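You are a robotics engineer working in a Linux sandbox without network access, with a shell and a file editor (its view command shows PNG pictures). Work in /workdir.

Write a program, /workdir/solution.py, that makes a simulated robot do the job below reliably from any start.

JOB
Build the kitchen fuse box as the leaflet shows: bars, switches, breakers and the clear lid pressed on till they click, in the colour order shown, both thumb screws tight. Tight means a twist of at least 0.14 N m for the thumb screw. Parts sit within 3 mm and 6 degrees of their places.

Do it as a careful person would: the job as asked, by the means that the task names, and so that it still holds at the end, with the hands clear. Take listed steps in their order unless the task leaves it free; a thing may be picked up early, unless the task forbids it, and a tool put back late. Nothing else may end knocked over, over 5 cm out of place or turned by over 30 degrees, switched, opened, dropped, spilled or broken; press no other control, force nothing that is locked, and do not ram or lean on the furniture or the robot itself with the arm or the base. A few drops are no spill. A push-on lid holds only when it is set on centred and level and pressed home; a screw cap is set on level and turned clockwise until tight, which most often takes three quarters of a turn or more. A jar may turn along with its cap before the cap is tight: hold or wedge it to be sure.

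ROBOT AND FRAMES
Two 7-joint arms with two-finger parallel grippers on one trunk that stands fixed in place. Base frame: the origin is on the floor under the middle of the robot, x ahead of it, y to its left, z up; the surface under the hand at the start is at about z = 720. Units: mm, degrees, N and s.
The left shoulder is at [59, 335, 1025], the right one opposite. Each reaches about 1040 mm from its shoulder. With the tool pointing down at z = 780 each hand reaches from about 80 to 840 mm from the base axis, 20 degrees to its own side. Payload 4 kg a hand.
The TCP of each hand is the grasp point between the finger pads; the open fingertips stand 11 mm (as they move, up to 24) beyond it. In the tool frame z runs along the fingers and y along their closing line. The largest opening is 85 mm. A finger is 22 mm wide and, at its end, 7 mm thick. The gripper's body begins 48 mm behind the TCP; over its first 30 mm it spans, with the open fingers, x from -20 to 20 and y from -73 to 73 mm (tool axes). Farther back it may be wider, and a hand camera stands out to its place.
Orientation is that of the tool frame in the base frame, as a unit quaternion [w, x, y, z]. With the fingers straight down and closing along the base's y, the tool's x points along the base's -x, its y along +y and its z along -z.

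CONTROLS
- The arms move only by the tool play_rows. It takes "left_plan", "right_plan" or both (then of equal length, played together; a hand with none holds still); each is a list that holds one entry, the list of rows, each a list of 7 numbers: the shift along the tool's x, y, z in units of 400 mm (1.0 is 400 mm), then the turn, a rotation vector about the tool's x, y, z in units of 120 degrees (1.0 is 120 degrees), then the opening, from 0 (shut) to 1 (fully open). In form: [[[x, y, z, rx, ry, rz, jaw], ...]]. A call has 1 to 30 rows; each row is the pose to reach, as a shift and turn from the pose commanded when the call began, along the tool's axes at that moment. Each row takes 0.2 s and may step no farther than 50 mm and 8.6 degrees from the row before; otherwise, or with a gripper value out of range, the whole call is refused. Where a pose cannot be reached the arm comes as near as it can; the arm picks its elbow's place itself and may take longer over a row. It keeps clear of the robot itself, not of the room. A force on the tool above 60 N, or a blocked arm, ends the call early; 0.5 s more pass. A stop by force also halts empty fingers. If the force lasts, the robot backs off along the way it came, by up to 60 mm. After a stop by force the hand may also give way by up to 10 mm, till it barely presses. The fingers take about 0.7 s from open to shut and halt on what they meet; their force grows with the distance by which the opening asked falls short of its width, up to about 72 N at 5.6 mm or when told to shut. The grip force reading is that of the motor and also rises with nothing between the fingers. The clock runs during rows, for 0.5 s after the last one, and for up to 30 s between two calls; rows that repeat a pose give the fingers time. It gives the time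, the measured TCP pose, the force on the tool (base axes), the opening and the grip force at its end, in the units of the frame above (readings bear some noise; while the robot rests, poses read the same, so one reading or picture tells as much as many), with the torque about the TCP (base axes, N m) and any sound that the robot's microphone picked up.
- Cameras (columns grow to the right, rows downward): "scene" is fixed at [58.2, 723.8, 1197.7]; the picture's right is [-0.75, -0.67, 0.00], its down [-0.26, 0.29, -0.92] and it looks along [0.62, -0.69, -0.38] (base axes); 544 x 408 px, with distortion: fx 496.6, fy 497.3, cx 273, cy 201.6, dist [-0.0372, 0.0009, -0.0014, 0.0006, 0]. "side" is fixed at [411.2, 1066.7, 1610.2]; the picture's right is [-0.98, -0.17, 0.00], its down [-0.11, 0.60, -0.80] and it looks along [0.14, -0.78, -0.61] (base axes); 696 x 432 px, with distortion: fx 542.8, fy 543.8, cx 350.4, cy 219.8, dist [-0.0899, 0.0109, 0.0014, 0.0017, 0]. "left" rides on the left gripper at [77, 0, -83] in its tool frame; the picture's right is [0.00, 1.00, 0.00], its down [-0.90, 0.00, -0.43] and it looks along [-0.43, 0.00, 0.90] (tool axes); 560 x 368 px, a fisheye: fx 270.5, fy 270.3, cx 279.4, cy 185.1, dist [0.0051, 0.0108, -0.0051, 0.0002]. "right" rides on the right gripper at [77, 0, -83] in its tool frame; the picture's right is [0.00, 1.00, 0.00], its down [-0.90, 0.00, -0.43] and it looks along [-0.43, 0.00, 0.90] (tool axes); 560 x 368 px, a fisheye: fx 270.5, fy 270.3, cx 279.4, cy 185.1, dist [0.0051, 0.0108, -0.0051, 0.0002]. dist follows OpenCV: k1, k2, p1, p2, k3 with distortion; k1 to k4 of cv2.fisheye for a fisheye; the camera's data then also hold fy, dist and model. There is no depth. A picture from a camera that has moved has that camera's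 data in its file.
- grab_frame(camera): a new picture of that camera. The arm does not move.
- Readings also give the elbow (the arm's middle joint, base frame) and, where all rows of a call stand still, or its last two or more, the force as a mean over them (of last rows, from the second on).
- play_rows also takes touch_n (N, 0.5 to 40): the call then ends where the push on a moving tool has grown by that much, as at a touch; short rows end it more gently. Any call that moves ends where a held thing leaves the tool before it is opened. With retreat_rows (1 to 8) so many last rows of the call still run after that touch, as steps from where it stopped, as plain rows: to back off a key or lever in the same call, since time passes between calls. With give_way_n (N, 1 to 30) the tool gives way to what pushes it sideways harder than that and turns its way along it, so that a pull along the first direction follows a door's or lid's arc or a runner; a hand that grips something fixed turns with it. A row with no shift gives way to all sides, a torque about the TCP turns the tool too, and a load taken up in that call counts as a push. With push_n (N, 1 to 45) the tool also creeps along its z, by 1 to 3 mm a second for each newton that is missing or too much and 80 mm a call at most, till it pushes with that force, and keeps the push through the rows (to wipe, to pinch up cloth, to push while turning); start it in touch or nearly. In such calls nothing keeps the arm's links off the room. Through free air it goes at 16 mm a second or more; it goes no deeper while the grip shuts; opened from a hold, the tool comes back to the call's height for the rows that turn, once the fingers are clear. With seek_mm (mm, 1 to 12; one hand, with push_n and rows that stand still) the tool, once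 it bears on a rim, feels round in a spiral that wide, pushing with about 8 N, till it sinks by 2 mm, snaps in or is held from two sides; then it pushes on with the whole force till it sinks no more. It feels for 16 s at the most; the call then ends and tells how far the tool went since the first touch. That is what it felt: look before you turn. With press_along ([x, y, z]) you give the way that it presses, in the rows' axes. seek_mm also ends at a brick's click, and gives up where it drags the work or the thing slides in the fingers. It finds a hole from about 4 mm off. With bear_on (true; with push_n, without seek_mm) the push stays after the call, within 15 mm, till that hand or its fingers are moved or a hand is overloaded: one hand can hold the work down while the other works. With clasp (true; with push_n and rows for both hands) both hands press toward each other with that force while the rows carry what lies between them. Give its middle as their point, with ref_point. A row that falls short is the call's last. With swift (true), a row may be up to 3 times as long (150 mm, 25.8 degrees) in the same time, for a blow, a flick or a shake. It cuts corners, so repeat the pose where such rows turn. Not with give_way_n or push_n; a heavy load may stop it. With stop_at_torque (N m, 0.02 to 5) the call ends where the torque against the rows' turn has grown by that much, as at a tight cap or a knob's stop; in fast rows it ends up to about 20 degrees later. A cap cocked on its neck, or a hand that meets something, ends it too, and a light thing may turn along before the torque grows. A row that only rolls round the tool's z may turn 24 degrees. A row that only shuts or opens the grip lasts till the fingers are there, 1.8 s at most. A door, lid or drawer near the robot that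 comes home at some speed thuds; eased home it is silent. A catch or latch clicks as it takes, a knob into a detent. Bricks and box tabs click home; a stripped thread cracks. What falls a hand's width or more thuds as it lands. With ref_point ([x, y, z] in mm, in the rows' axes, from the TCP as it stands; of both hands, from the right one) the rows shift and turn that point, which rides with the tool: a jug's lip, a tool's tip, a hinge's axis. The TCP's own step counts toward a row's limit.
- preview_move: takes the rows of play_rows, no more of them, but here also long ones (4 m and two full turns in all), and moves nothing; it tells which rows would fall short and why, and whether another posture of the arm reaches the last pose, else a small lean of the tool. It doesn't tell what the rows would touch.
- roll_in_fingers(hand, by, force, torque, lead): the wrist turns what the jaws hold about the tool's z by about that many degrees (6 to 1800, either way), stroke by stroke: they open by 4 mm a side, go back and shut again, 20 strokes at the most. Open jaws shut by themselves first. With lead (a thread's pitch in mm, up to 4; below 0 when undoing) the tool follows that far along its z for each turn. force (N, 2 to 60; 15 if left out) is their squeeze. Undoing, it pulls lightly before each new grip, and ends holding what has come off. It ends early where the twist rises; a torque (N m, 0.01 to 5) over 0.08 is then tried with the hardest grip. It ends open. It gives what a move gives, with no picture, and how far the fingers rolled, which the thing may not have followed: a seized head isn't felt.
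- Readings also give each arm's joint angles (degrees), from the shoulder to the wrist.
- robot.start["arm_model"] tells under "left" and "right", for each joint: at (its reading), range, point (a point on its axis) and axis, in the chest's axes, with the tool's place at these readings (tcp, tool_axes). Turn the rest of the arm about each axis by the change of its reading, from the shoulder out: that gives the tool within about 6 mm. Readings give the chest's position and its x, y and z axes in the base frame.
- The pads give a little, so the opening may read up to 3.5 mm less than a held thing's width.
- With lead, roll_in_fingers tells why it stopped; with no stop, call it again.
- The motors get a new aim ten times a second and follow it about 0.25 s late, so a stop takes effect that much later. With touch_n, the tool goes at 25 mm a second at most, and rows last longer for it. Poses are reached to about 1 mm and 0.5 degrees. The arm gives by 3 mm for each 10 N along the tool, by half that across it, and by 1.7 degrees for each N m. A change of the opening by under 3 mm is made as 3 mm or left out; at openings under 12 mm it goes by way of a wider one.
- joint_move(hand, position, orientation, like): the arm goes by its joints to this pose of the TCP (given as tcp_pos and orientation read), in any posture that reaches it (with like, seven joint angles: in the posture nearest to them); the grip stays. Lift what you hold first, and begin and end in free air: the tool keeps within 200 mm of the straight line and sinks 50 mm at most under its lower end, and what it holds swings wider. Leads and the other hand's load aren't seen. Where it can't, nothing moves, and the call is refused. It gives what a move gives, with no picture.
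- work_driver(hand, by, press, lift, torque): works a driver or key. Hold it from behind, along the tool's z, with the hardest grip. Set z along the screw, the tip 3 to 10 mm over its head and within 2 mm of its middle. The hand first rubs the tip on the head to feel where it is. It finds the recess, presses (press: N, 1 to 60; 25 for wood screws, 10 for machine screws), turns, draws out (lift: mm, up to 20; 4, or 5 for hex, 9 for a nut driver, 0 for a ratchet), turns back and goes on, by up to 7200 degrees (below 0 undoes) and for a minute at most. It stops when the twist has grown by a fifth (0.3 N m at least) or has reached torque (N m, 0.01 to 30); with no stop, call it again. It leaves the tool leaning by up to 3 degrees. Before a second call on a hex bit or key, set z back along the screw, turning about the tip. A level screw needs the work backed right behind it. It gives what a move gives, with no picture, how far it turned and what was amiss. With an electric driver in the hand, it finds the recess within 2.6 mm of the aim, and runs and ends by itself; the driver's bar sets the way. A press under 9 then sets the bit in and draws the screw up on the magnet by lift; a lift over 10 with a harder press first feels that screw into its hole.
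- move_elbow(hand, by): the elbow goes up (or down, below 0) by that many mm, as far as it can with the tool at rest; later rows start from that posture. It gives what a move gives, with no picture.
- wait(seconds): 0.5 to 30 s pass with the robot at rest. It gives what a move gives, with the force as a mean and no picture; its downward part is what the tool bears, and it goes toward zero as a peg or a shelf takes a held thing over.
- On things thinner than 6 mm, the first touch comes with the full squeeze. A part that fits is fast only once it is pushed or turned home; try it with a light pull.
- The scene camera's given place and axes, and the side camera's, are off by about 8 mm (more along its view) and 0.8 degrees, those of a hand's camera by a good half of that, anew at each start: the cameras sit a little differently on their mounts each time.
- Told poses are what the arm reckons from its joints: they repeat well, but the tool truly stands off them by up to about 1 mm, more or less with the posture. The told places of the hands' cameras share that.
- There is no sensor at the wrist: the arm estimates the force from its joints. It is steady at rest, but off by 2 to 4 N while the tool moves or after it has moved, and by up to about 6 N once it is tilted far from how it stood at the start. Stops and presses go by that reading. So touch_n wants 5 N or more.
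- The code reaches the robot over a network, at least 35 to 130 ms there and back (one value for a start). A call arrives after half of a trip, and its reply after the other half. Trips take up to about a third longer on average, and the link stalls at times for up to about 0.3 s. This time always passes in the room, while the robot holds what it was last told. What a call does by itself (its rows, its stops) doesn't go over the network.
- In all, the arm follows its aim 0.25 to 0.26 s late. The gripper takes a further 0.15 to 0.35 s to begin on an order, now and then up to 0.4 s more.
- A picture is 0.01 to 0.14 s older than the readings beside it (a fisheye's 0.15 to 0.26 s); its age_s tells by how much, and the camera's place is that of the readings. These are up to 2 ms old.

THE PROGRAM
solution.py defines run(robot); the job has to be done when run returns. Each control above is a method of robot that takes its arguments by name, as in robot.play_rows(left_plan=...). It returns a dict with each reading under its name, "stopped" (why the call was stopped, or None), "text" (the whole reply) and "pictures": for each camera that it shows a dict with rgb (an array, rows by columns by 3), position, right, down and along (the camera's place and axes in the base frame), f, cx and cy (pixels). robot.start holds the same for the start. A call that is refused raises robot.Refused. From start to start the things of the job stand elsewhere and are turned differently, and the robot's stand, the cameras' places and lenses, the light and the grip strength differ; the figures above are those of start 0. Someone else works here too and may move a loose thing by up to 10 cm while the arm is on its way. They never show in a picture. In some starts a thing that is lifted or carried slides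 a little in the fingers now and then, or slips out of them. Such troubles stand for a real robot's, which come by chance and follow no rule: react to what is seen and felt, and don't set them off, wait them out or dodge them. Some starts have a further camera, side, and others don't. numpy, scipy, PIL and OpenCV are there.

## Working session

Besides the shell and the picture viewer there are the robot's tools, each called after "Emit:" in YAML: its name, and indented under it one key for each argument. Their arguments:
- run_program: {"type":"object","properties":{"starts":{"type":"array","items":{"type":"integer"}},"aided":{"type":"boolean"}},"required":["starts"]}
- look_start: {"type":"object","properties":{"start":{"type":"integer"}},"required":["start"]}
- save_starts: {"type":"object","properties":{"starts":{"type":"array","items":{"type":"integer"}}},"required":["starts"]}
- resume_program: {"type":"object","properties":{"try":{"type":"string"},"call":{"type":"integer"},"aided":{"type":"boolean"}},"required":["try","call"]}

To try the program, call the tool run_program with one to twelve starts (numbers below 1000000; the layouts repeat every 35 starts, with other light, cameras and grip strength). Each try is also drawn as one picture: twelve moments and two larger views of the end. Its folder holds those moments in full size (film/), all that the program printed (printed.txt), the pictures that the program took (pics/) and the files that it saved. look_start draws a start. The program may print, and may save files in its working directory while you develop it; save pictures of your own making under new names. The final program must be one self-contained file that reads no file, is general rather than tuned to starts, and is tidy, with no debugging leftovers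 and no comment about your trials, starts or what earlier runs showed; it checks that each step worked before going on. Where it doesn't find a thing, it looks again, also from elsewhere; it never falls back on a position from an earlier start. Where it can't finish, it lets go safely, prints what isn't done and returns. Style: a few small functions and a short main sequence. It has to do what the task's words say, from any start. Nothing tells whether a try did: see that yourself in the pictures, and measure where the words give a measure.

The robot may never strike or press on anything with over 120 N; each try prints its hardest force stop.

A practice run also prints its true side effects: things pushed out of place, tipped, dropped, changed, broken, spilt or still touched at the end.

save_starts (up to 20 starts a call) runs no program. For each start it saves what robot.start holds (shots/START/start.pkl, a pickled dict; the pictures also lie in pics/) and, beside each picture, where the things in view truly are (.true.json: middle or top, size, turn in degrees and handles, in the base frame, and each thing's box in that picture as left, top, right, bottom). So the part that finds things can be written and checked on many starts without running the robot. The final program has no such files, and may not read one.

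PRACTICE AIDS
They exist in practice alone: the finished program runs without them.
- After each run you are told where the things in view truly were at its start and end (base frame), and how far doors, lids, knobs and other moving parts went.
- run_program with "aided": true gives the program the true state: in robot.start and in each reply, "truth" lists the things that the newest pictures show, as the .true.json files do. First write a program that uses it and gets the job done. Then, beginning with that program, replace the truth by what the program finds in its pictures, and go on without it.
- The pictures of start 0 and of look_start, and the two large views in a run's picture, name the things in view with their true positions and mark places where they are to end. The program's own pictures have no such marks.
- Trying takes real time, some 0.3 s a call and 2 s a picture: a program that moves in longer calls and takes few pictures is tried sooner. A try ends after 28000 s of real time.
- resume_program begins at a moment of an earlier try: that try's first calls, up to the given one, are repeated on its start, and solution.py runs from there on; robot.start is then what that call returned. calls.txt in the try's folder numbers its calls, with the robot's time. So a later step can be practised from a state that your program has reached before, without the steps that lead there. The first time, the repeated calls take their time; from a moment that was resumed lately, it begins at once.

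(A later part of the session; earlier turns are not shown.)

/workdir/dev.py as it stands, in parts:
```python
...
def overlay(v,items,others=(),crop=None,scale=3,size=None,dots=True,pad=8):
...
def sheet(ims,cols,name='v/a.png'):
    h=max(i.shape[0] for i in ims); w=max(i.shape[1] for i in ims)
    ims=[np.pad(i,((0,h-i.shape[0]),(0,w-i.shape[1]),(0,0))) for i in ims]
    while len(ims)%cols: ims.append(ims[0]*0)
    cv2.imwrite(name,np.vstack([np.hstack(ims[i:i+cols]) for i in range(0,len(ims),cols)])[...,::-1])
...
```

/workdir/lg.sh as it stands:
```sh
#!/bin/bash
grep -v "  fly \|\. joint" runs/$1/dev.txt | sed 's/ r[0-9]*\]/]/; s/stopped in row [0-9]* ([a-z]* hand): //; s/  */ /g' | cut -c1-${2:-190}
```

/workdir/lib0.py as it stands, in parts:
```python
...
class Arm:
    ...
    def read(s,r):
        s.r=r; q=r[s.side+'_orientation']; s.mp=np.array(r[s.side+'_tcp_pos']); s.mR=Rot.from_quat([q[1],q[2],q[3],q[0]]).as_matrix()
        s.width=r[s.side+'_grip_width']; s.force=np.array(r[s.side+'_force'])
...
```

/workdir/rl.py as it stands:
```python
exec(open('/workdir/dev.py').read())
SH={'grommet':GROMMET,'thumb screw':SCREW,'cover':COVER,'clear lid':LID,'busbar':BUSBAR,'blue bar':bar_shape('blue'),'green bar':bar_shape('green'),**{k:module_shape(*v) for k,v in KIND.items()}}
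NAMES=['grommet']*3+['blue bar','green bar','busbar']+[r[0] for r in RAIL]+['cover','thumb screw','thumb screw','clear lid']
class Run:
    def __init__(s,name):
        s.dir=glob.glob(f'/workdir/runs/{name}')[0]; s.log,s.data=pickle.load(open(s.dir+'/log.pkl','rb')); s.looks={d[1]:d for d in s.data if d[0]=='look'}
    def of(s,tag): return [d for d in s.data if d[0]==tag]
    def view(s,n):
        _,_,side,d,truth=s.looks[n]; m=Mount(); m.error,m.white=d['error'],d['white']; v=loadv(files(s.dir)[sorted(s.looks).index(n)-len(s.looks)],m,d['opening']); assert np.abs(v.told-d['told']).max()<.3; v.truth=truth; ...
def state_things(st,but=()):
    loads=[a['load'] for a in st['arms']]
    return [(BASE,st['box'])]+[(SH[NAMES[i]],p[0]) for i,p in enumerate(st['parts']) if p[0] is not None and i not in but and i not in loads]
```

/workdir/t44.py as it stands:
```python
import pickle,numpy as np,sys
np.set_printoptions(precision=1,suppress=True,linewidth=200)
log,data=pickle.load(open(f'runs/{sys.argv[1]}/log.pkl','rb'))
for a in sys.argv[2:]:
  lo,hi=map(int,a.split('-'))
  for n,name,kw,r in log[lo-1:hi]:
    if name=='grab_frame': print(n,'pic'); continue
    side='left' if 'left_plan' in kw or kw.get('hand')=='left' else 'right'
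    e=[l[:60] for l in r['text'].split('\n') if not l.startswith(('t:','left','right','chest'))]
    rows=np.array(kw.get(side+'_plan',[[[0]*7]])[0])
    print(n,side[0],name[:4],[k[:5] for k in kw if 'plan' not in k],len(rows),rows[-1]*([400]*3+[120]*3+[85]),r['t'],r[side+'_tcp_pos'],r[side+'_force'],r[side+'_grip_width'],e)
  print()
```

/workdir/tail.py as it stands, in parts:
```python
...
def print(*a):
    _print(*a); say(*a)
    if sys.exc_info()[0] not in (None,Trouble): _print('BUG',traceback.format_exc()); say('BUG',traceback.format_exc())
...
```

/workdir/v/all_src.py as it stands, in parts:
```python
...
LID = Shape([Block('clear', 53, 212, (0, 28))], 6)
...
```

```bash
cd /workdir; cat lg2.sh; grep -n "Trouble" runs/025_start137/dev.txt | cut -c1-150; ./lg2.sh 025_start137 | grep -v "^ \|^$" | cut -c1-175 | sed -n '1,200p' | grep -v " sight \|FITTED"
```

```text
#!/bin/bash
./lg.sh $1 ${2:-170} | grep -v "^ *[a-z].* up\[" | grep -v " box \[\|load \[\| pressed \|FITTED" | sed 's/ TRUE [a-z ]*/ T/; s/\. play_ //; s/ M \[[^]]*\]//; s/ F \[[^]]*\]//; s/ yaw-\?[0-9.]* tilt/ tilt/' | awk '/knob/{printf "%s ", $4; next}{print}' | cut -c1-330
102:[270 t519 r698] Trouble: it found no way there; nothing moved
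140:[273 t524 r705] Trouble: it found no way there; nothing moved
200:[357 t688 r887] Trouble: it found no way there; nothing moved
340:[632 t1165 r1466] Trouble: the orange breaker has slipped out of the fingers
412:[863 t1635 r1897] Trouble: the thumb screw has slipped out of the fingers
554:[1193 t2309 r2795] Trouble: the clear lid does not go in
[111 t204] calibrated [706.9 11.4 732. 0. 0. 0. ] 0.53 [(array([-3.9, -0. , -0.3, 0. , 0.2, 0.1]), array([154.9, 149.2, 137.8], dtype=float32)), (array([ 3. , -0.8, -9. ,
[111 t204] stock False [('leaflet', array([985.6, 36.1, 852.6])), ('clutter', array([706.9, 11.4, 732. ])), ('cloth', array([ 612. , -552. , 782.5]))] 
[161 t311] stock True [('leaflet', array([985.6, 36.1, 852.6])), ('clutter', array([706.9, 11.4, 732. ])), ('cloth', array([ 612. , -552. , 782.5]))] 
[161 t311] HOP grommet [540.3 47.4 746.4] up[ 0. -0. 1.] yaw90 left w32 lean 15>15 cost 4.7 to [790.4 66.4 773. ] up [0. 0. 1.]
[180 t371] touch6 [781.5 64.5 808.9] touch
[180 t371] in at [-0.9 -0.6 24.6 -0. -0.1 -0. ] release 16.0
[187 t378] check [0.8 1.9]
[187 t378] HOP grommet [540.1 110.5 746.4] up[-0. 0. 1.] yaw-90 right w32 lean 30>30 cost 5.3 to [790.4 11.4 773. ] up [0. 0. 1.]
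[207 t409] in at [-0.3 0.1 14.5 -0.1 -0.3 0.3] release 16.0
[213 t415] check [0.8 1.5]
[213 t415] HOP grommet [546.1 160.7 746.4] up[ 0. -0. 1.] yaw-129 right w32 lean 15>15 cost 6.3 to [790.5 -43.6 773. ] up [0. 0. 1.]
[235 t450] in at [-0.6 -0.1 14.7 -0.1 0. -0.3] release 16.0
[241 t456] check [1.1 1.1]
[241 t456] search blue bar [ 526. -138.7 739. ] up[ 1. -0. 0.] yaw95
[253 t479] found [ 525.7 -138.6 739. ] up[ 1. -0. 0.] yaw95 0.54 
[253 t479] HOP blue bar [ 525.7 -138.6 739. ] up[ 1. -0. 0.] yaw95 left w56 lean 30>60 cost 15.1 to [ 568. -200. 745.5] up [0. 0. 1.]
[270 t519] Trouble: it found no way there; nothing moved
[270 t519] BUG Traceback (most recent call last):
Refused: it found no way there; nothing moved
[273 t524] Trouble: it found no way there; nothing moved
[273 t524] BUG Traceback (most recent call last):
Refused: it found no way there; nothing moved
[282 t542] search blue bar [ 568.1 -200.1 745.5] up[0. 0. 1.] yaw-90
[298 t574] found [ 568.9 -199.4 745.5] up[-0. 0. 1.] yaw-90 0.63 
[298 t574] HOP blue bar [ 568.9 -199.4 745.5] up[-0. 0. 1.] yaw-90 left w56 lean 15>15 cost 6.8 to [762.9 53.4 748.5] up [0. 0. 1.]
[318 t608] in at [-0.3 -0.1 0.2 0.2 0.1 -0.2] release 0.0
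[319 t611] push_25 [761.2 52.2 770.4] heard: snap
[325 t618] search green bar [ 531.6 -285.6 739. ] up[ 1. -0. 0.] yaw43
[339 t644] found [ 531.7 -285.7 739. ] up[1. 0. 0.] yaw43 0.62 
[339 t644] HOP green bar [ 531.7 -285.7 739. ] up[1. 0. 0.] yaw43 left w56 lean 30>60 cost 13.2 to [ 568. -200. 745.5] up [0. 0. 1.]
[357 t688] Trouble: it found no way there; nothing moved
[357 t688] BUG Traceback (most recent call last):
Refused: it found no way there; nothing moved
[364 t704] search green bar [ 568.1 -336.6 739. ] up[ 1. 0. -0.] yaw60
[381 t739] found [ 570.4 -337.6 739. ] up[1. 0. 0.] yaw60 0.66 
[381 t739] HOP green bar [ 570.4 -337.6 739. ] up[1. 0. 0.] yaw60 left w56 lean 60>30 cost 12.8 to [ 568. -200. 745.5] up [0. 0. 1.]
[404 t791] HOP green bar [ 567.5 -200.4 745.5] up[-0. -0. 1.] yaw90 right w56 lean 15>15 cost 4.3 to [763. -30.6 748.5] up [0. 0. 1.]
[431 t839] touch6 [762.8 -31.4 771.9] touch
[431 t839] in at [-0.4 -0.4 3.9 0.1 -0. -0.1] release 0.0
[432 t841] push_25 [761.8 -31.4 767.2] heard: snap
[438 t848] HOP busbar [592.4 31.6 742.8] up[-0. -0. 1.] yaw90 left w12 lean 0>0 cost 1.9 to [663.9 39.2 745.8] up [0. 0. 1.]
[458 t881] in at [-0.4 0.3 -0.9 -0.3 0.3 0.1] release 0.0
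[464 t888] check [0.7 1.1]
[464 t888] HOP main switch [ 755.1 -173.5 770.3] up[ 0. -0. 1.] yaw90 right w36 lean 0>0 cost 1.8 to [707. -72.3 776.1] up [0. 0. 1.]
[484 t922] touch6 [695.1 -72.3 805.4] touch
[484 t922] in at [-0.1 0.5 0.8 -0.1 -0.1 0.3] release -0.0
[485 t924] push_25 [694.5 -72.3 805. ] 
[486 t926] push_35 [694.9 -72.4 804. ] heard: snap
[492 t933] HOP earth leakage switch [ 653.6 -298.8 770.3] up[0. 0. 1.] yaw90 right w45 lean 0>0 cost 3.2 to [707. -35.1 776.1] up [0. 0. 1.]
[510 t966] in at [ 0.1 0.3 0.7 -0.1 0.1 0.3] release -0.0
[511 t968] push_25 [707.2 -30.6 812.8] 
[512 t970] push_35 [707.5 -30.5 811.8] heard: snap
[518 t977] HOP purple breaker [ 755.6 -363.8 770.3] up[ 0. -0. 1.] yaw90 right w45 lean 15>15 cost 4.8 to [706.9 -7.2 776.1] up [0. 0. 1.]
[536 t1011] in at [ 0.2 0.4 2.6 -0.1 -0.2 0.1] release -0.0
[537 t1014] push_25 [708.1 -0.9 817.5] heard: snap
[543 t1021] HOP blue breaker [ 653.3 -163.5 770.2] up[ 0. -0. 1.] yaw90 left w45 lean 15>15 cost 4.5 to [706.9 11.4 776.1] up [0. 0. 1.]
[563 t1057] touch6 [707.1 22.7 812.5] touch
[563 t1057] in at [ 0.1 -0.2 1. -0. 0.2 -0.1] release -0.0
[564 t1059] push_25 [706.7 22.8 811. ] heard: snap
[570 t1066] HOP black breaker [ 653.6 -233.6 770.3] up[ 0. -0. 1.] yaw90 right w45 lean 15>15 cost 5.2 to [706.9 30. 776.1] up [0. 0. 1.]
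[590 t1102] touch6 [708.5 34. 815.2] touch
[590 t1102] in at [ 0.3 -0.3 1.5 -0.2 -0.2 0. ] release -0.0
[591 t1104] push_25 [707.9 33.6 813.9] heard: snap
[597 t1111] HOP black breaker [ 755.4 -273.6 770.3] up[0. 0. 1.] yaw90 right w45 lean 15>15 cost 5.8 to [706.9 48.6 776.1] up [0. 0. 1.]
[615 t1141] in at [ 0.4 0.2 1.3 -0.3 -0.1 0.2] release -0.0
[616 t1143] push_25 [708. 52.4 813.1] heard: snap
[622 t1150] HOP orange breaker [ 653.7 -363.9 770.2] up[-0. -0. 1.] yaw90 right w45 lean 30>30 cost 7.0 to [706.9 67.2 776.1] up [0. 0. 1.]
[631 t1164] [ 654. -361.8 913.2] the held thing left the tool
[632 t1165] Trouble: the orange breaker has slipped out of the fingers
[632 t1165] search orange breaker [ 653.1 -363.6 876.1] up[-0. 0. 1.] yaw90
[647 t1195] found [ 639.7 -352.7 770.2] up[-0. 0. 1.] yaw86 0.69 
[647 t1195] HOP orange breaker [ 639.7 -352.7 770.2] up[-0. 0. 1.] yaw86 right w45 lean 30>30 cost 7.0 to [706.9 67.2 776.1] up [0. 0. 1.]
[665 t1230] touch6 [708.8 69.1 815.3] touch
[665 t1230] in at [ 0.7 -0.2 0.5 -0.2 0.4 0.2] release -0.0
[666 t1232] push_25 [708.3 68.6 815.2] 
[667 t1234] push_35 [708. 68.5 813.9] heard: snap
[673 t1242] HOP green breaker [ 755.3 -228.6 770.3] up[0. 0. 1.] yaw90 right w45 lean 30>30 cost 7.2 to [706.9 85.8 776.1] up [0. 0. 1.]
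[687 t1263] lower short 1.1
[691 t1269] in at [-0.1 0.1 0.7 -0. -0. -0.4] release -0.0
[692 t1271] push_25 [708. 87.1 813.7] heard: snap
[698 t1278] search blank module [ 820.8 -321.8 737.3] up[ 0.1 1. -0.2] yaw1
[711 t1309] found [ 821.6 -322.1 737.3] up[ 0.1 1. -0.2] yaw1 0.68 
[711 t1309] HOP blank module [ 821.6 -322.1 737.3] up[ 0.1 1. -0.2] yaw1 right w45 lean 18>30 cost 15.0 to [ 600. -256. 740.9] up [ 0. -1. 0.]
[727 t1354] HOP blank module [ 600.6 -256. 740.9] up[ 0. -1. -0.] yaw14 left w45 lean 45>45 cost 7.8 to [706.9 104.4 771.4] up [0. 0. 1.]
[753 t1411] in at [-0.1 -0. 0.8 -0.1 0.1 0. ] release -0.0
[754 t1413] push_25 [707.1 123.6 811.5] heard: snap
[760 t1420] HOP thumb screw [843.5 -1.3 729.9] up[ 1. 0. -0.] yaw-97 left w20 lean 30>30 cost 1.8 to [ 560. -180. 741.9] up [ 0. -1. 0.]
[760 t1420] search thumb screw [843.5 -1.3 729.9] up[ 1. 0. -0.] yaw-97
[786 t1478] found [843.6 -1.3 729.9] up[ 1. -0. 0.] yaw-97 0.54 
[786 t1478] HOP thumb screw [843.6 -1.3 729.9] up[ 1. -0. 0.] yaw-97 left w20 lean 30>30 cost 1.8 to [ 560. -180. 741.9] up [ 0. -1. 0.]
[807 t1529] search thumb screw [ 560.3 -180.3 741.9] up[ 0. -1. -0.] yaw108
[825 t1565] found [ 557.7 -179. 741.9] up[-0. -1. -0.] yaw-29 0.56 
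[825 t1565] HOP cover [707. 293.5 748.5] up[-0. 0. 1.] yaw90 left w12 lean 30>30 cost 5.7 to [706.9 11.4 789. ] up [0. 0. 1.]
[845 t1603] in at [-0.1 0.5 0.8 0.1 0.1 -0.2] release -0.0
[851 t1609] check [2.8 0.6]
[851 t1609] HOP thumb screw [ 557.7 -179. 741.9] up[-0. -1. -0.] yaw-29 right w20 lean 45>45 cost 4.5 to [643. -93.7 795.8] up [0. 0. 1.]
[863 t1635] [ 578. -171.1 854.8] the held thing left the tool
[863 t1635] Trouble: the thumb screw has slipped out of the fingers
[863 t1635] search thumb screw [ 582.9 -146.2 836.9] up[-0.7 -0.7 0.2] yaw8
[879 t1664] found [ 636.7 -143. 741.9] up[ 1. -0. 0.] yaw-102 0.54 
[879 t1664] search thumb screw [ 636.7 -143. 741.9] up[ 1. -0. 0.] yaw-102
[896 t1701] found [ 636.5 -142.9 741.9] up[ 1. -0. -0.] yaw-101 0.55 
[896 t1701] HOP thumb screw [ 636.5 -142.9 741.9] up[ 1. -0. -0.] yaw-101 right w33 lean 27>15 cost 4.3 to [ 600. -356. 741.9] up [1. 0.3 0. ]
[914 t1749] search thumb screw [ 600. -356.1 742.3] up[ 1. 0.3 -0. ] yaw90
[928 t1772] found [ 600.4 -354.5 741.9] up[ 1. 0. -0.] yaw90 0.54 
[928 t1772] HOP thumb screw [ 600.4 -354.5 741.9] up[ 1. 0. -0.] yaw90 right w20 lean 30>60 cost 5.2 to [643. -93.7 795.8] up [0. 0. 1.]
[950 t1815] touch6 [ 643.7 -113.8 821.7] touch
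[952 t1817] touch6 [ 643.6 -113.3 822.2] touch
[954 t1820] in at [ 0.5 -0.6 4.4 -0. 0.1 -0.2] release 4.7
[960 t1826] check [1.5 4.9]
[969 t1842] swiftTrue w19.5 g23.0 j7 -16.3 [637.7 -92.4 820.4] 
[971 t1848] swiftTrue w19.9 g28.2 j7 -16.3 [639.4 -93.1 820.9] 
[973 t1853] swiftTrue w19.9 g27.5 j7 -16.3 [639.4 -93. 819.6] 
[975 t1859] swiftTrue w19.5 g28.1 j7 -16.2 [639.8 -92.9 821.3] 
[977 t1865] swiftTrue w19.5 g31.1 j7 -15.8 [638.8 -92.7 818.6] 
[979 t1870] swiftTrue w19.9 g28.4 j7 -16.2 [638.3 -92.7 822. ] 
[981 t1875] swiftTrue w19.5 g30.8 j7 -16.3 [638.2 -92.4 818.7] 
[983 t1880] swiftTrue w19.5 g28.4 j7 -16.0 [638.5 -92.8 821.8] 
[985 t1886] swiftTrue w19.9 g28.8 j7 -16.1 [638. -92.7 819.8] 
[987 t1891] swiftTrue w19.9 g28.5 j7 -16.2 [638.8 -93. 820.5] 
[989 t1897] swiftTrue w19.5 g28.7 j7 -16.4 [637.8 -92.4 820.1] 
[991 t1902] swiftTrue w19.9 g28.1 j7 -16.1 [638.3 -92.7 820.5] 
[993 t1907] swiftTrue w19.9 g28.7 j7 -16.3 [638. -92.4 820.4] 
[995 t1913] swiftTrue w19.5 g28.0 j7 -16.5 [638.6 -92.8 820.2] 
[997 t1918] swiftTrue w19.9 g28.2 j7 -16.2 [638.6 -92.6 820.7] 
[999 t1924] swiftTrue w19.9 g28.4 j7 -16.5 [638.4 -92.7 819.8] 
[1001 t1929] swiftTrue w19.9 g28.1 j7 -16.2 [638.6 -92.7 821.3] 
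[1003 t1934] swiftTrue w19.5 g27.6 j7 -16.9 [638.1 -92.6 819.5] 
[1005 t1941] swiftTrue w19.9 g28.7 j7 -16.7 [638.4 -92.8 821.9] 
[1007 t1946] swiftTrue w19.9 g27.9 j7 -16.8 [638.6 -92.8 819.5] 
[1009 t1951] swiftTrue w19.5 g28.8 j7 10.6 [639.4 -96. 821.6] the torque grew by the amount asked
[1011 t1954] swiftTrue w19.9 g32.4 j7 49.1 [643.3 -99.3 821.2] the torque grew by the amount asked
[1013 t1958] swiftTrue w19.5 g28.4 j7 34.1 [641.1 -98.5 821. ] the torque grew by the amount asked
[1015 t1962] swiftTrue w19.9 g28.3 j7 15.4 [637.9 -96.9 821.2] the torque grew by the amount asked
[1017 t1966] swiftTrue w19.5 g28.1 j7 46.7 [ 642.4 -100.1 821.1] the torque grew by the amount asked
[1019 t1969] HOP thumb screw [553.1 -73.8 747. ] up[ 0. -0. 1.] yaw-145 left w20 lean 15>15 cost 0.6 to [770.9 116.4 795.8] up [0. 0. 1.]
[1028 t1990] lower short 1.0
[1040 t2010] touch6 [773. 115.3 836.2] touch
[1042 t2013] touch6 [772.2 114.9 831.1] touch
[1042 t2013] in at [ 0. -0.6 7.8 -0.1 0.2 -0. ] release 4.7
[1048 t2020] check [2.2 0.5]
[1056 t2036] swiftTrue w19.9 g23.1 j7 56.1 [771.3 114.9 823.2] 
[1058 t2043] swiftTrue w19.5 g27.9 j7 55.7 [771. 114.2 822.3] 
[1060 t2050] swiftTrue w19.9 g28.5 j7 55.2 [771. 114.3 823.2] 
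[1062 t2057] swiftTrue w19.9 g27.7 j7 55.5 [770.8 113.9 823.4] 
[1064 t2064] swiftTrue w19.5 g28.1 j7 55.2 [770.8 113.1 822.9] 
[1066 t2071] swiftTrue w19.9 g27.9 j7 12.3 [773. 114.4 823. ] the torque grew by the amount asked
[1068 t2077] swiftTrue w19.9 g28.0 j7 55.4 [770.5 114.9 823.1] 
[1070 t2084] swiftTrue w19.5 g28.9 j7 55.3 [770.7 113.8 823.3] 
[1072 t2090] swiftTrue w19.9 g28.3 j7 55.2 [770.7 113.9 821.8] 
[1074 t2097] swiftTrue w19.9 g28.1 j7 55.4 [770.6 113.7 824.1] 
[1076 t2104] swiftTrue w19.5 g27.7 j7 55.0 [770.9 113. 821.4] 
[1078 t2111] swiftTrue w19.5 g27.6 j7 29.4 [772. 113.5 825.2] the torque grew by the amount asked
[1080 t2117] swiftTrue w19.9 g27.8 j7 55.0 [770.2 115.2 822.6] 
[1082 t2124] swiftTrue w19.5 g28.5 j7 54.8 [770.7 113.2 823.5] 
[1084 t2131] swiftTrue w19.9 g28.5 j7 55.1 [770.6 113.1 822.2] 
[1086 t2137] swiftTrue w19.9 g28.0 j7 55.1 [770.6 113.3 824. ] 
[1088 t2143] swiftTrue w19.5 g28.3 j7 55.0 [770.7 113. 822.4] 
[1090 t2150] swiftTrue w19.5 g28.1 j7 55.1 [770.7 112.6 823.5] 
[1092 t2156] swiftTrue w19.9 g27.9 j7 -1.0 [773.2 115.1 823.1] the torque grew by the amount asked
[1094 t2160] swiftTrue w19.9 g28.6 j7 55.3 [770.3 114.6 823.2] 
[1096 t2167] swiftTrue w19.5 g27.9 j7 54.4 [770.4 113.4 822.7] 
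[1098 t2174] swiftTrue w19.5 g28.3 j7 17.5 [772.1 114.6 823. ] the torque grew by the amount asked
[1100 t2178] swiftTrue w19.5 g28.3 j7 -26.0 [771.2 116.2 823.1] the torque grew by the amount asked
[1102 t2182] swiftTrue w19.5 g28.5 j7 -19.0 [771.6 115.9 823.4] the torque grew by the amount asked
[1104 t2185] swiftTrue w19.9 g28.1 j7 -13.8 [772. 116. 823.4] the torque grew by the amount asked
[1106 t2189] swiftTrue w19.9 g27.3 j7 -35.7 [771.3 116. 823.6] the torque grew by the amount asked
```

```bash
cd /workdir && cat > ends.py <<'EOF'
import sys,glob,cv2,numpy as np,json
ims=[]
for r in sys.argv[1:]:
    for d in sorted(glob.glob(f'runs/{r}')):
        f=sorted(glob.glob(d+'/film/*.png'))[-1]; im=cv2.imread(f)
        pics=[p for p in sorted(glob.glob(d+'/pics/*.png'),key=lambda f:int(f.split('/')[-1].split('_')[0]))]
        im=cv2.resize(im[90:340,60:460],None,fx=1.5,fy=1.5,interpolation=cv2.INTER_CUBIC); cv2.putText(im,d.split('/')[-1],(4,16),0,.6,(0,255,255),2)
        ims.append(im)
while len(ims)%2: ims.append(ims[0]*0)
cv2.imwrite('v/a.png',np.vstack([np.hstack(ims[i:i+2]) for i in range(0,len(ims),2)]))
EOF
python3 ends.py '025_*'
```

```text
(no output)
```

View /workdir/v/a.png

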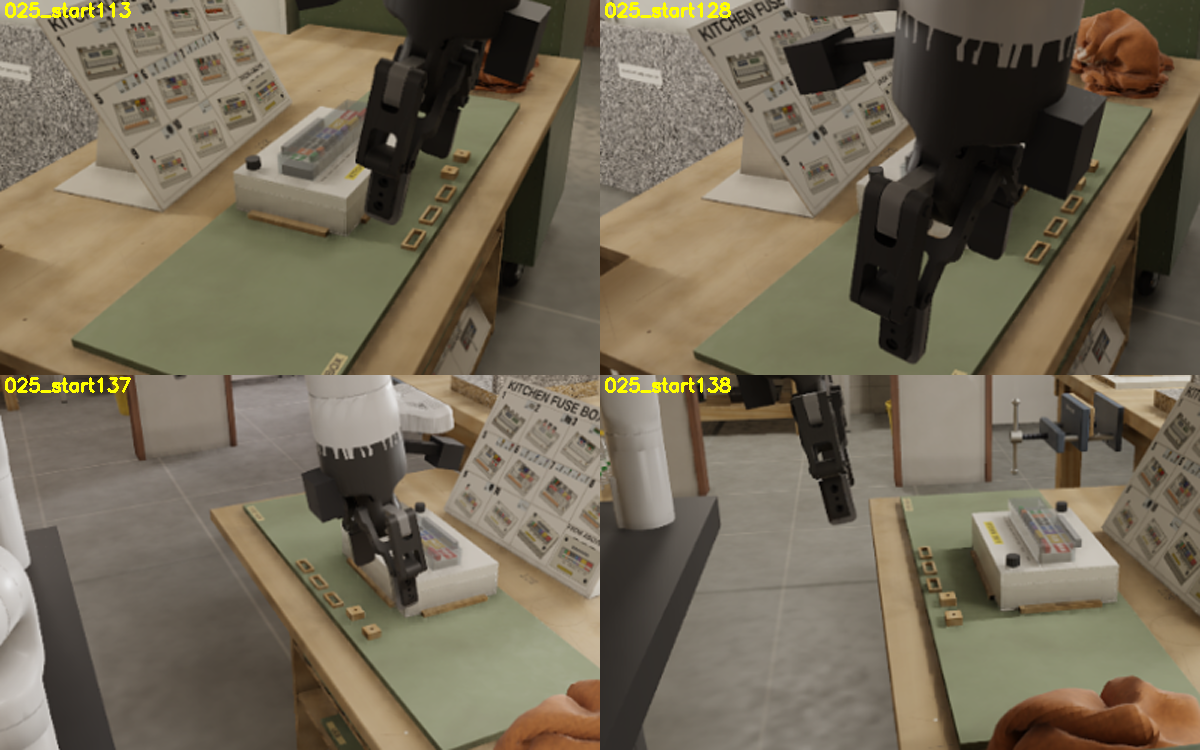

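```bash
cd /workdir && sed -n '/^\[1108 /,$p' runs/025_start137/dev.txt | sed 's/ M \[[^]]*\]//' | cut -c1-150 | awk 'NR<22 || NR>48'; python3 t44.py 025_start137 263-274 | cut -c1-200
```

```text
[1108 t2192 r2604] FITTED thumb screw
[1108 t2192 r2604] HOP clear lid [567.4 294.3 751.7] up[-0.1 -0.   1. ] yaw-90 left w53 lean 16>15 cost 3.1 to [706.9  11.4 806.5] up [0. 0. 1.]
[1111 t2199 r2609]    . joint  [566.9 307.4 885.4] F [ 0.8  0.2 -2. ] 
[1113 t2201 r2610]   sight clear lid [ 0.8 -2.5 -0.5 -0.1 -0.  -0.1] [0.49, 0.49] 
[1121 t2218 r2627]    . joint  [706.   -3.8 909.6] F [-1.6 -0.3 -3.8] 
[1123 t2220 r2629]   load [-0.9  0.2  0.5  0.1 -3.  -0.1] 0.37 w54.2 g[-0.3 -0.   1. ] 
[1123 t2220 r2631]   box [0.04, 0.54, -0.04, -0.01, 0.24, -0.14] [0.31, 0.31]
[1127 t2225 r2637]   load [-3.4 -0.1  0.5 -0.   1.3  0. ] 0.41 w54.2 g[-0.3 -0.   1. ] 
[1127 t2225 r2637]   box [-0.09, 0.68, -0.18, -0.04, 0.24, -0.14] [0.29, 0.29]
[1129 t2230 r2643]    . play_ touch6 [705.8  -6.6 827.7] F [-1.4  1.  -1. ] stopped in row 11 (left hand): touch
[1131 t2232 r2648]    . play_ touch6 [705.9  -7.  827.6] F [-3.7  1.9 -1.6] stopped in row 3 (left hand): touch
[1133 t2234 r2653]    . play_ touch6 [705.7  -6.6 827.9] F [-2.5  1.4 -2.6] stopped in row 4 (left hand): touch
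[1135 t2237 r2658]    . play_ touch6 [705.9  -6.7 827.9] F [-6.5  2.2 -3. ] stopped in row 3 (left hand): touch
[1137 t2239 r2663]    . play_ touch6 [706.6  -5.3 827.7] F [-4.4 -0.1 -2.7] stopped in row 4 (left hand): touch
[1139 t2242 r2668]    . play_ touch6 [706.1  -5.1 827.7] F [-4.7  0.5 -2.1] stopped in row 4 (left hand): touch
[1141 t2244 r2673]    . play_ touch6 [706.8  -5.4 827.8] F [-5.9  0.9 -1.6] stopped in row 3 (left hand): touch
[1143 t2246 r2678]    . play_ touch6 [706.   -7.6 827.7] F [-3.6  1.8 -1.7] stopped in row 4 (left hand): touch
[1145 t2249 r2683]    . play_ touch6 [706.9  -7.7 828.6] F [-3.7  0.2 -2.5] stopped in row 4 (left hand): touch
[1147 t2252 r2688]    . play_ touch6 [706.3  -5.5 827.6] F [-1.5  1.4 -2. ] stopped in row 4 (left hand): touch
[1149 t2254 r2693]    . play_ touch6 [707.   -4.5 828.2] F [-1.7 -0.5 -3.2] stopped in row 3 (left hand): touch
[1151 t2256 r2697]    . play_ touch6 [705.5  -8.3 827.5] F [-1.4  1.5 -2.8] stopped in row 4 (left hand): touch
[1207 t2340 r2827]    . joint  [582.5 226.1 877. ] F [-0.9 -1.8 -2.1] 
[1217 t2360 r2842]    . joint  [589.8 274.4 874.3] F [-2.   0.  -4.3] 
[1226 t2374 r2854]    . joint  [568.8 252.8 991.1] F [-1.4 -0.7 -1.2] 
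[1231 t2383 r2860]    . joint  [536.7 199.9 978.2] F [-0.7 -1.1 -0.9] 
[1233 t2384 r2863]   found [599.4 250.5 746. ] up[-0.  0.  1.] yaw-90 0.45 
[1233 t2384 r2864] HOP clear lid [599.4 250.5 746. ] up[-0.  0.  1.] yaw-90 left w53 lean 15>15 cost 3.4 to [706.9  11.4 806.5] up [0. 0. 1.]
[1236 t2395 r2871]    . joint  [598.8 271.3 874.1] F [ 0.8 -0.8 -0.4] 
[1238 t2397 r2872]   sight clear lid [ 0.8 -0.8  0.2 -0.  -0.   0.1] [0.51, 0.51] 
[1246 t2414 r2890]    . joint  [706.4 -10.9 914.2] F [ 0.2  0.5 -4.8] 
[1248 t2416 r2893]   load [ 0.9 -0.1 -1.2 -0.  -0.1  0.1] 0.49 w53.0 g[-0.3 -0.   1. ] 
[1248 t2416 r2893]   box [0.18, 0.36, 0.19, -0.01, 0.25, -0.25] [0.28, 0.29]
[1252 t2419 r2897]   load [ 0.7  0.1 -0.   0.  -0.   0.1] 0.47 w53.0 g[-0.3 -0.   1. ] 
[1252 t2419 r2897]   box [0.39, 0.52, 0.09, 0.01, 0.27, -0.25] [0.28, 0.28]
[1254 t2424 r2902]   in at [-0.2 -0.1  0.7  0.1 -0.1 -0. ] release -0.0
[1255 t2426 r2908]    . play_ push_25 [706.1  -8.6 819.9] F [ 0.7 -0.5 23.1] heard: snap
[1256 t2427 r2909]   pressed [-0.3 -0.1 -0.3 -0.5 -0.3 -0.1] True
[1261 t2433 r2916] FITTED clear lid
[1264 t2440 r2920] The fuse box is built.
263 l play [] 2 [ 1.4 -1.1 -0.8 -0.2  0.   0.3 63. ] 504.6 [511.5, -141.8, 800.1] [-1.1, -0.8, -1.1] 63.2 []
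264 l play ['touch'] 10 [22.7  1.3 38.4  0.1  0.2  0.1 63. ] 507.2 [511.0, -139.9, 755.4] [-0.7, -1.7, -0.3] 63.2 []
265 l play [] 1 [ 0.  0.  0. -0.  0.  0.  0.] 508.9 [510.9, -139.4, 755.5] [-0.1, 0.4, -1.6] 56.2 []
266 l play [] 3 [-14.9   0.  -26.1  -0.    0.    0.    0. ] 510.1 [510.8, -140.2, 786.2] [-1.7, -0.4, -2.5] 56.2 []
267 l play [] 2 [-36.7   0.1 -64.4  -0.    0.    0.    0. ] 511.3 [510.0, -139.7, 859.5] [-2.2, 0.3, 0.0] 56.2 []
268 l play [] 30 [ -32.7  -63.6   17.3   46.6    5.2 -170.6    0. ] 517.9 [552.3, -200.1, 861.2] [-1.6, -1.6, -0.7] 56.2 []
269 l play [] 1 [ 26.1   0.1 -14.8  -0.    0.   -0.    0. ] 518.9 [552.5, -199.8, 891.1] [-2.5, -0.7, 2.4] 56.2 []
271 l play [] 16 [-35.9 128.8  21.6 -26.2  -0.4  14.9   0. ] 523.1 [553.6, -328.7, 849.0] [-4.0, 0.8, -2.5] 56.2 []
272 l play [] 1 [ 26.    0.2 -15.    0.   -0.   -0.    0. ] 524.1 [553.6, -329.8, 879.0] [-3.2, -1.7, -1.5] 56.2 []
274 l play [] 11 [ -57.5 -111.4  -43.5   26.1    0.1  -14.9    0. ] 527.4 [552.3, -200.4, 851.0] [-1.8, -1.0, 0.1] 56.2 []
275 l play [] 1 [ 26.   -0.1 -15.   -0.   -0.   -0.    0. ] 528.4 [551.6, -200.1, 881.2] [-2.6, -0.6, -0.3] 56.2 []
276 l join ['hand', 'posit', 'orien', 'like'] 1 [0 0 0 0 0 0 0] 533.9 [551.9, -200.2, 880.7] [-3.1, -2.3, -0.6] 56.2 []
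```

```bash
cd /workdir && cat > t51.py <<'EOF'
exec(open('rl.py').read())
r=Run('025_start137')
for n,name,kw,rep in r.log:
    if 266<=n<=279 or 353<=n<=360: print(n,name[:5],np.array(rep['left_tcp_pos']),np.array(rep['left_joint angles']).round(),np.array(rep['left_elbow']).round(),np.array(kw.get('like',[])).round(), 'out of reach' in rep['text'])
ims=[]
for d in r.of('load'):
    if d[2]=='clear lid':
        v=r.view(d[1]); ims.append(overlay(v,[(LID,v.tool@d[4])],crop=(100,60,460,368),scale=2))
sheet(ims,2)
EOF
OMP_NUM_THREADS=1 python3 t51.py; for f in runs/025*/dev.txt runs/022*/dev.txt; do sed -n '/HOP clear lid/,$p' $f | grep " box \[\|load \[\|in at\|sight" | cut -c1-110; echo; done
```

```text
266 play_ [ 510.8 -140.2  786.2] [58. 54.  0. 80. 43. 40. 86.] [ 243.   43. 1272.] [] False
267 play_ [ 510.  -139.7  859.5] [56. 48. -3. 78. 40. 48. 92.] [ 236.   74. 1309.] [] False
268 play_ [ 552.3 -200.1  861.2] [ 96.  73.  63.  79.   0.  24. -79.] [  25.  -73. 1140.] [] False
269 play_ [ 552.5 -199.8  891.1] [ 96.  70.  63.  79.   1.  26. -77.] [  25.  -66. 1162.] [] False
271 play_ [ 553.6 -328.7  849. ] [ 87.  69.  49.  76.   6.  -2. -60.] [  89.  -64. 1170.] [] False
272 play_ [ 553.6 -329.8  879. ] [ 86.  66.  48.  76.   7.   0. -58.] [  92.  -54. 1195.] [] False
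274 play_ [ 552.3 -200.4  851. ] [ 95.  73.  60.  79.   6.  24. -83.] [  32.  -73. 1142.] [] False
275 play_ [ 551.6 -200.1  881.2] [ 96.  70.  60.  79.   6.  26. -81.] [  31.  -66. 1165.] [] False
276 joint [ 551.9 -200.2  880.7] [  62.   57.   -9.   78.   87.   59. -126.] [ 229.   20. 1254.] [  67.   66.    0.   77.   87.   53. -136.] False
277 play_ [ 552.  -200.3  791.5] [  64.   66.   -6.   76.   91.   57. -135.] [ 235.  -14. 1193.] [] False
[1076 t2062 r2474]   sight clear lid [ 0.5 -0.3  0.1  0.   0.   0.1] [0.6, 0.59] 
[1086 t2081 r2494]   load [-1.   0.3 -0.2  0.   0.1  0.1] 0.58 w53.1 g[-0.3 -0.   1. ] 
[1086 t2081 r2496]   box [-0.5, 0.29, -1.71, -0.1, 0.27, -0.31] [0.48, 0.48]
[1090 t2086 r2501]   load [ 0.2  0.  -0.1  0.1  0.3 -0.1] 0.58 w53.1 g[-0.3 -0.   1. ] 
[1090 t2086 r2501]   box [-0.18, 0.42, -1.63, -0.16, 0.29, -0.31] [0.48, 0.48]
[1092 t2090 r2507]   in at [-0.1  1.1  1.7 -0.  -0.1  0. ] release 0.0

[996 t2018 r2560]   sight clear lid [ 2.9  2.1  0.6  0.1 -0.  -0.2] [0.61, 0.62] 
[1004 t2030 r2573]   load [-2.   0.4 -3.9  0.2  0.1 -0.4] 0.59 w53.5 g[-0.3 -0.   1. ] 
[1004 t2030 r2575]   box [2.37, -1.21, 2.26, 0.13, 0.23, -0.22] [0.48, 0.47]
[1008 t2037 r2583]   load [-0.   0.2  0.1  0.1  0.  -0.1] 0.58 w53.5 g[-0.3 -0.   1. ] 
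[1008 t2037 r2583]   box [2.71, -1.41, 2.25, 0.18, 0.16, -0.19] [0.42, 0.44]
[1012 t2044 r2595]   in at [-0.2 -1.4  4.9 -0.2  0.2 -0.2] release -0.0

[1113 t2201 r2610]   sight clear lid [ 0.8 -2.5 -0.5 -0.1 -0.  -0.1] [0.49, 0.49] 
[1123 t2220 r2629]   load [-0.9  0.2  0.5  0.1 -3.  -0.1] 0.37 w54.2 g[-0.3 -0.   1. ] 
[1123 t2220 r2631]   box [0.04, 0.54, -0.04, -0.01, 0.24, -0.14] [0.31, 0.31]
[1127 t2225 r2637]   load [-3.4 -0.1  0.5 -0.   1.3  0. ] 0.41 w54.2 g[-0.3 -0.   1. ] 
[1127 t2225 r2637]   box [-0.09, 0.68, -0.18, -0.04, 0.24, -0.14] [0.29, 0.29]
[1199 t2321 r2811]   load [ 3.5  0.2 -0.2 -0.1 -3.6  0.3] 0.41 w53.4 g[-0.3  0.   1. ] 
[1238 t2397 r2872]   sight clear lid [ 0.8 -0.8  0.2 -0.  -0.   0.1] [0.51, 0.51] 
[1248 t2416 r2893]   load [ 0.9 -0.1 -1.2 -0.  -0.1  0.1] 0.49 w53.0 g[-0.3 -0.   1. ] 
[1248 t2416 r2893]   box [0.18, 0.36, 0.19, -0.01, 0.25, -0.25] [0.28, 0.29]
[1252 t2419 r2897]   load [ 0.7  0.1 -0.   0.  -0.   0.1] 0.47 w53.0 g[-0.3 -0.   1. ] 
[1252 t2419 r2897]   box [0.39, 0.52, 0.09, 0.01, 0.27, -0.25] [0.28, 0.28]
[1254 t2424 r2902]   in at [-0.2 -0.1  0.7  0.1 -0.1 -0. ] release -0.0

[1018 t2047 r2501]   sight clear lid [ 1.6  0.9  0.1  0.  -0.   0.3] [0.6, 0.6] 
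[1026 t2060 r2515]   load [ 0.1 -0.1 -1.8 -0.  -1.8  0.3] 0.53 w53.6 g[-0.3  0.   1. ] 
[1026 t2060 r2516]   box [0.7, -0.29, 1.63, -0.06, 0.29, -0.12] [0.47, 0.48]
[1030 t2065 r2522]   load [-1.8  0.1 -0.2 -0.1  0.  -0. ] 0.56 w53.6 g[-0.3 -0.   1. ] 
[1030 t2065 r2522]   box [0.32, -0.71, 1.09, -0.14, 0.29, -0.1] [0.48, 0.48]
[1036 t2076 r2538]   in at [ 0.   2.6  1.9  0.6 -0.1 -0.1] release 0.0

[1399 t2833 r3319]   sight clear lid [ 1.1 -0.5  0.9  0.   0.  -0. ] [0.65, 0.65] TRUE fuse box cover [138.9  
[1409 t2850 r3340]   load [ 0.1 -0.1 -0.2 -0.  -0.   0. ] 0.65 w53.2 g[-0.3 -0.   1. ] TRUE blue breaker [  0.
[1409 t2850 r3341]   box [0.61, -0.19, 0.21, -0.24, 0.14, -0.14] [0.43, 0.43]
[1413 t2855 r3347]   load [ 0.   0.1 -0.2  0.   0.1 -0. ] 0.62 w53.2 g[-0.3 -0.   1. ] TRUE blue breaker [ -1.
[1413 t2855 r3347]   box [0.46, 0.0, -0.16, -0.2, 0.16, -0.12] [0.41, 0.41]
[1415 t2859 r3352]   in at [-0.1  0.1 -1.8  0.1 -0.   0.4] release 0.0

[880 t1670 r2440]   sight clear lid [ 1.  -0.1  1.3  0.1  0.  -0. ] [0.58, 0.58] TRUE blank module [ 106.2 -24
[890 t1689 r2460]   load [-0.2  0.2 -0.4  0.  -1.3 -0.2] 0.43 w53.7 g[-0.3  0.   1. ] TRUE fuse box cover [ -0
[890 t1689 r2462]   box [0.3, 0.1, -0.07, -0.1, 0.19, -0.09] [0.43, 0.43]
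[894 t1693 r2466]   load [-0.1  0.2  0.1  0.   0.2 -0.1] 0.40 w53.7 g[-0.3 -0.   1. ] TRUE fuse box cover [ -0
[894 t1693 r2466]   box [0.6, 0.08, -0.0, -0.09, 0.18, -0.15] [0.44, 0.44]
[896 t1697 r2471]   in at [-0.1  0.5  2.   0.5 -0.2  0.2] release 0.0
Traceback (most recent call last):
  File "/workdir/t51.py", line 4, in <module>
    if 266<=n<=279 or 353<=n<=360: print(n,name[:5],np.array(rep['left_tcp_pos']),np.array(rep['left_joint angles']).round(),np.array(rep['left_elbow']).round(),np.array(kw.get('like',[])).round(), 'out of reach' in rep['text'])
                                                             ~~~^^^^^^^^^^^^^^^^
KeyError: 'left_tcp_pos'
```

View /workdir/v/a.png

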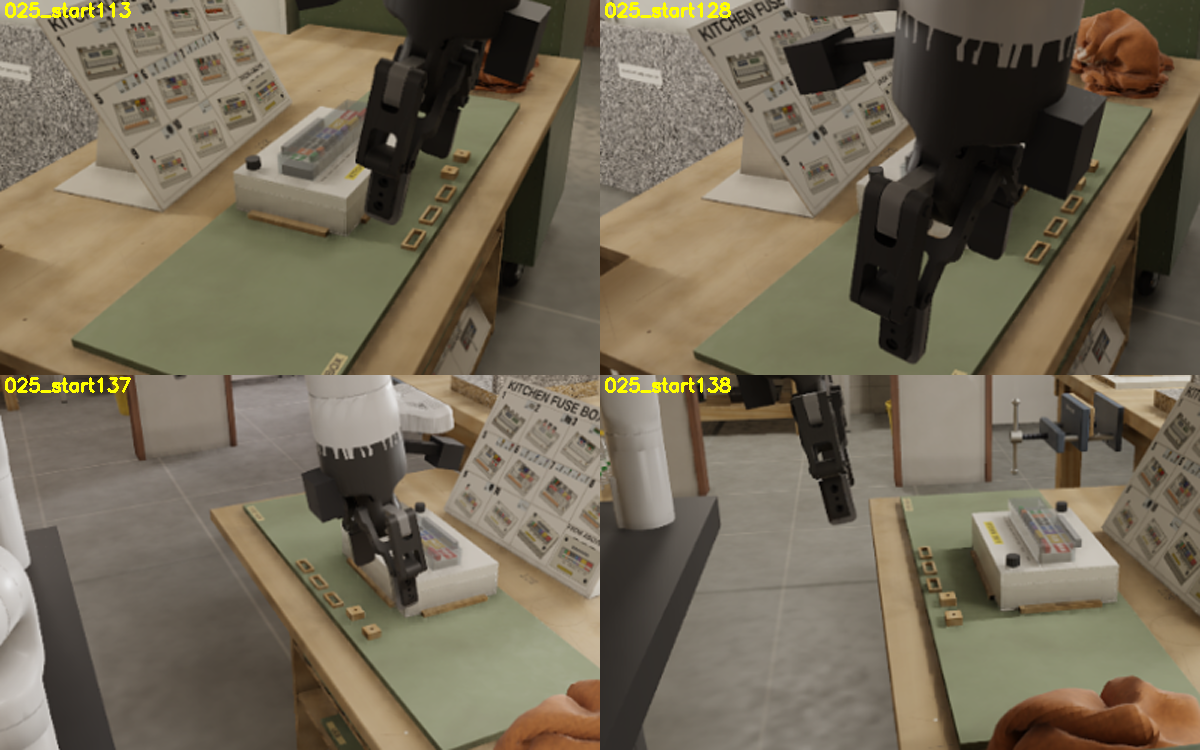

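```bash
cd /workdir && sed -i "s/if 266<=n<=279 or 353<=n<=360:/if 354<=n<=360 and 'left_tcp_pos' in rep:/" t51.py && OMP_NUM_THREADS=1 python3 t51.py
```

```text
354 play_ [ 544.2 -215.4  861.1] [ 86.  63.  43.  72.  16.  34. -39.] [  94.  -44. 1214.] [] False
355 play_ [ 548.  -200.1  860.8] [ 97.  73.  63.  80.  -1.  25. -78.] [  21.  -73. 1140.] [] False
356 play_ [ 547.1 -199.6  889.8] [ 97.  70.  63.  80.   0.  26. -76.] [  21.  -66. 1162.] [] False
358 play_ [ 560.1 -331.   860.8] [ 53.  66. -16.  38.  35.  53. 138.] [ 294.   25. 1196.] [] False
359 play_ [ 559.1 -331.9  820.3] [ 54.  69. -15.  39.  36.  50. 136.] [ 296.   17. 1178.] [] False
```

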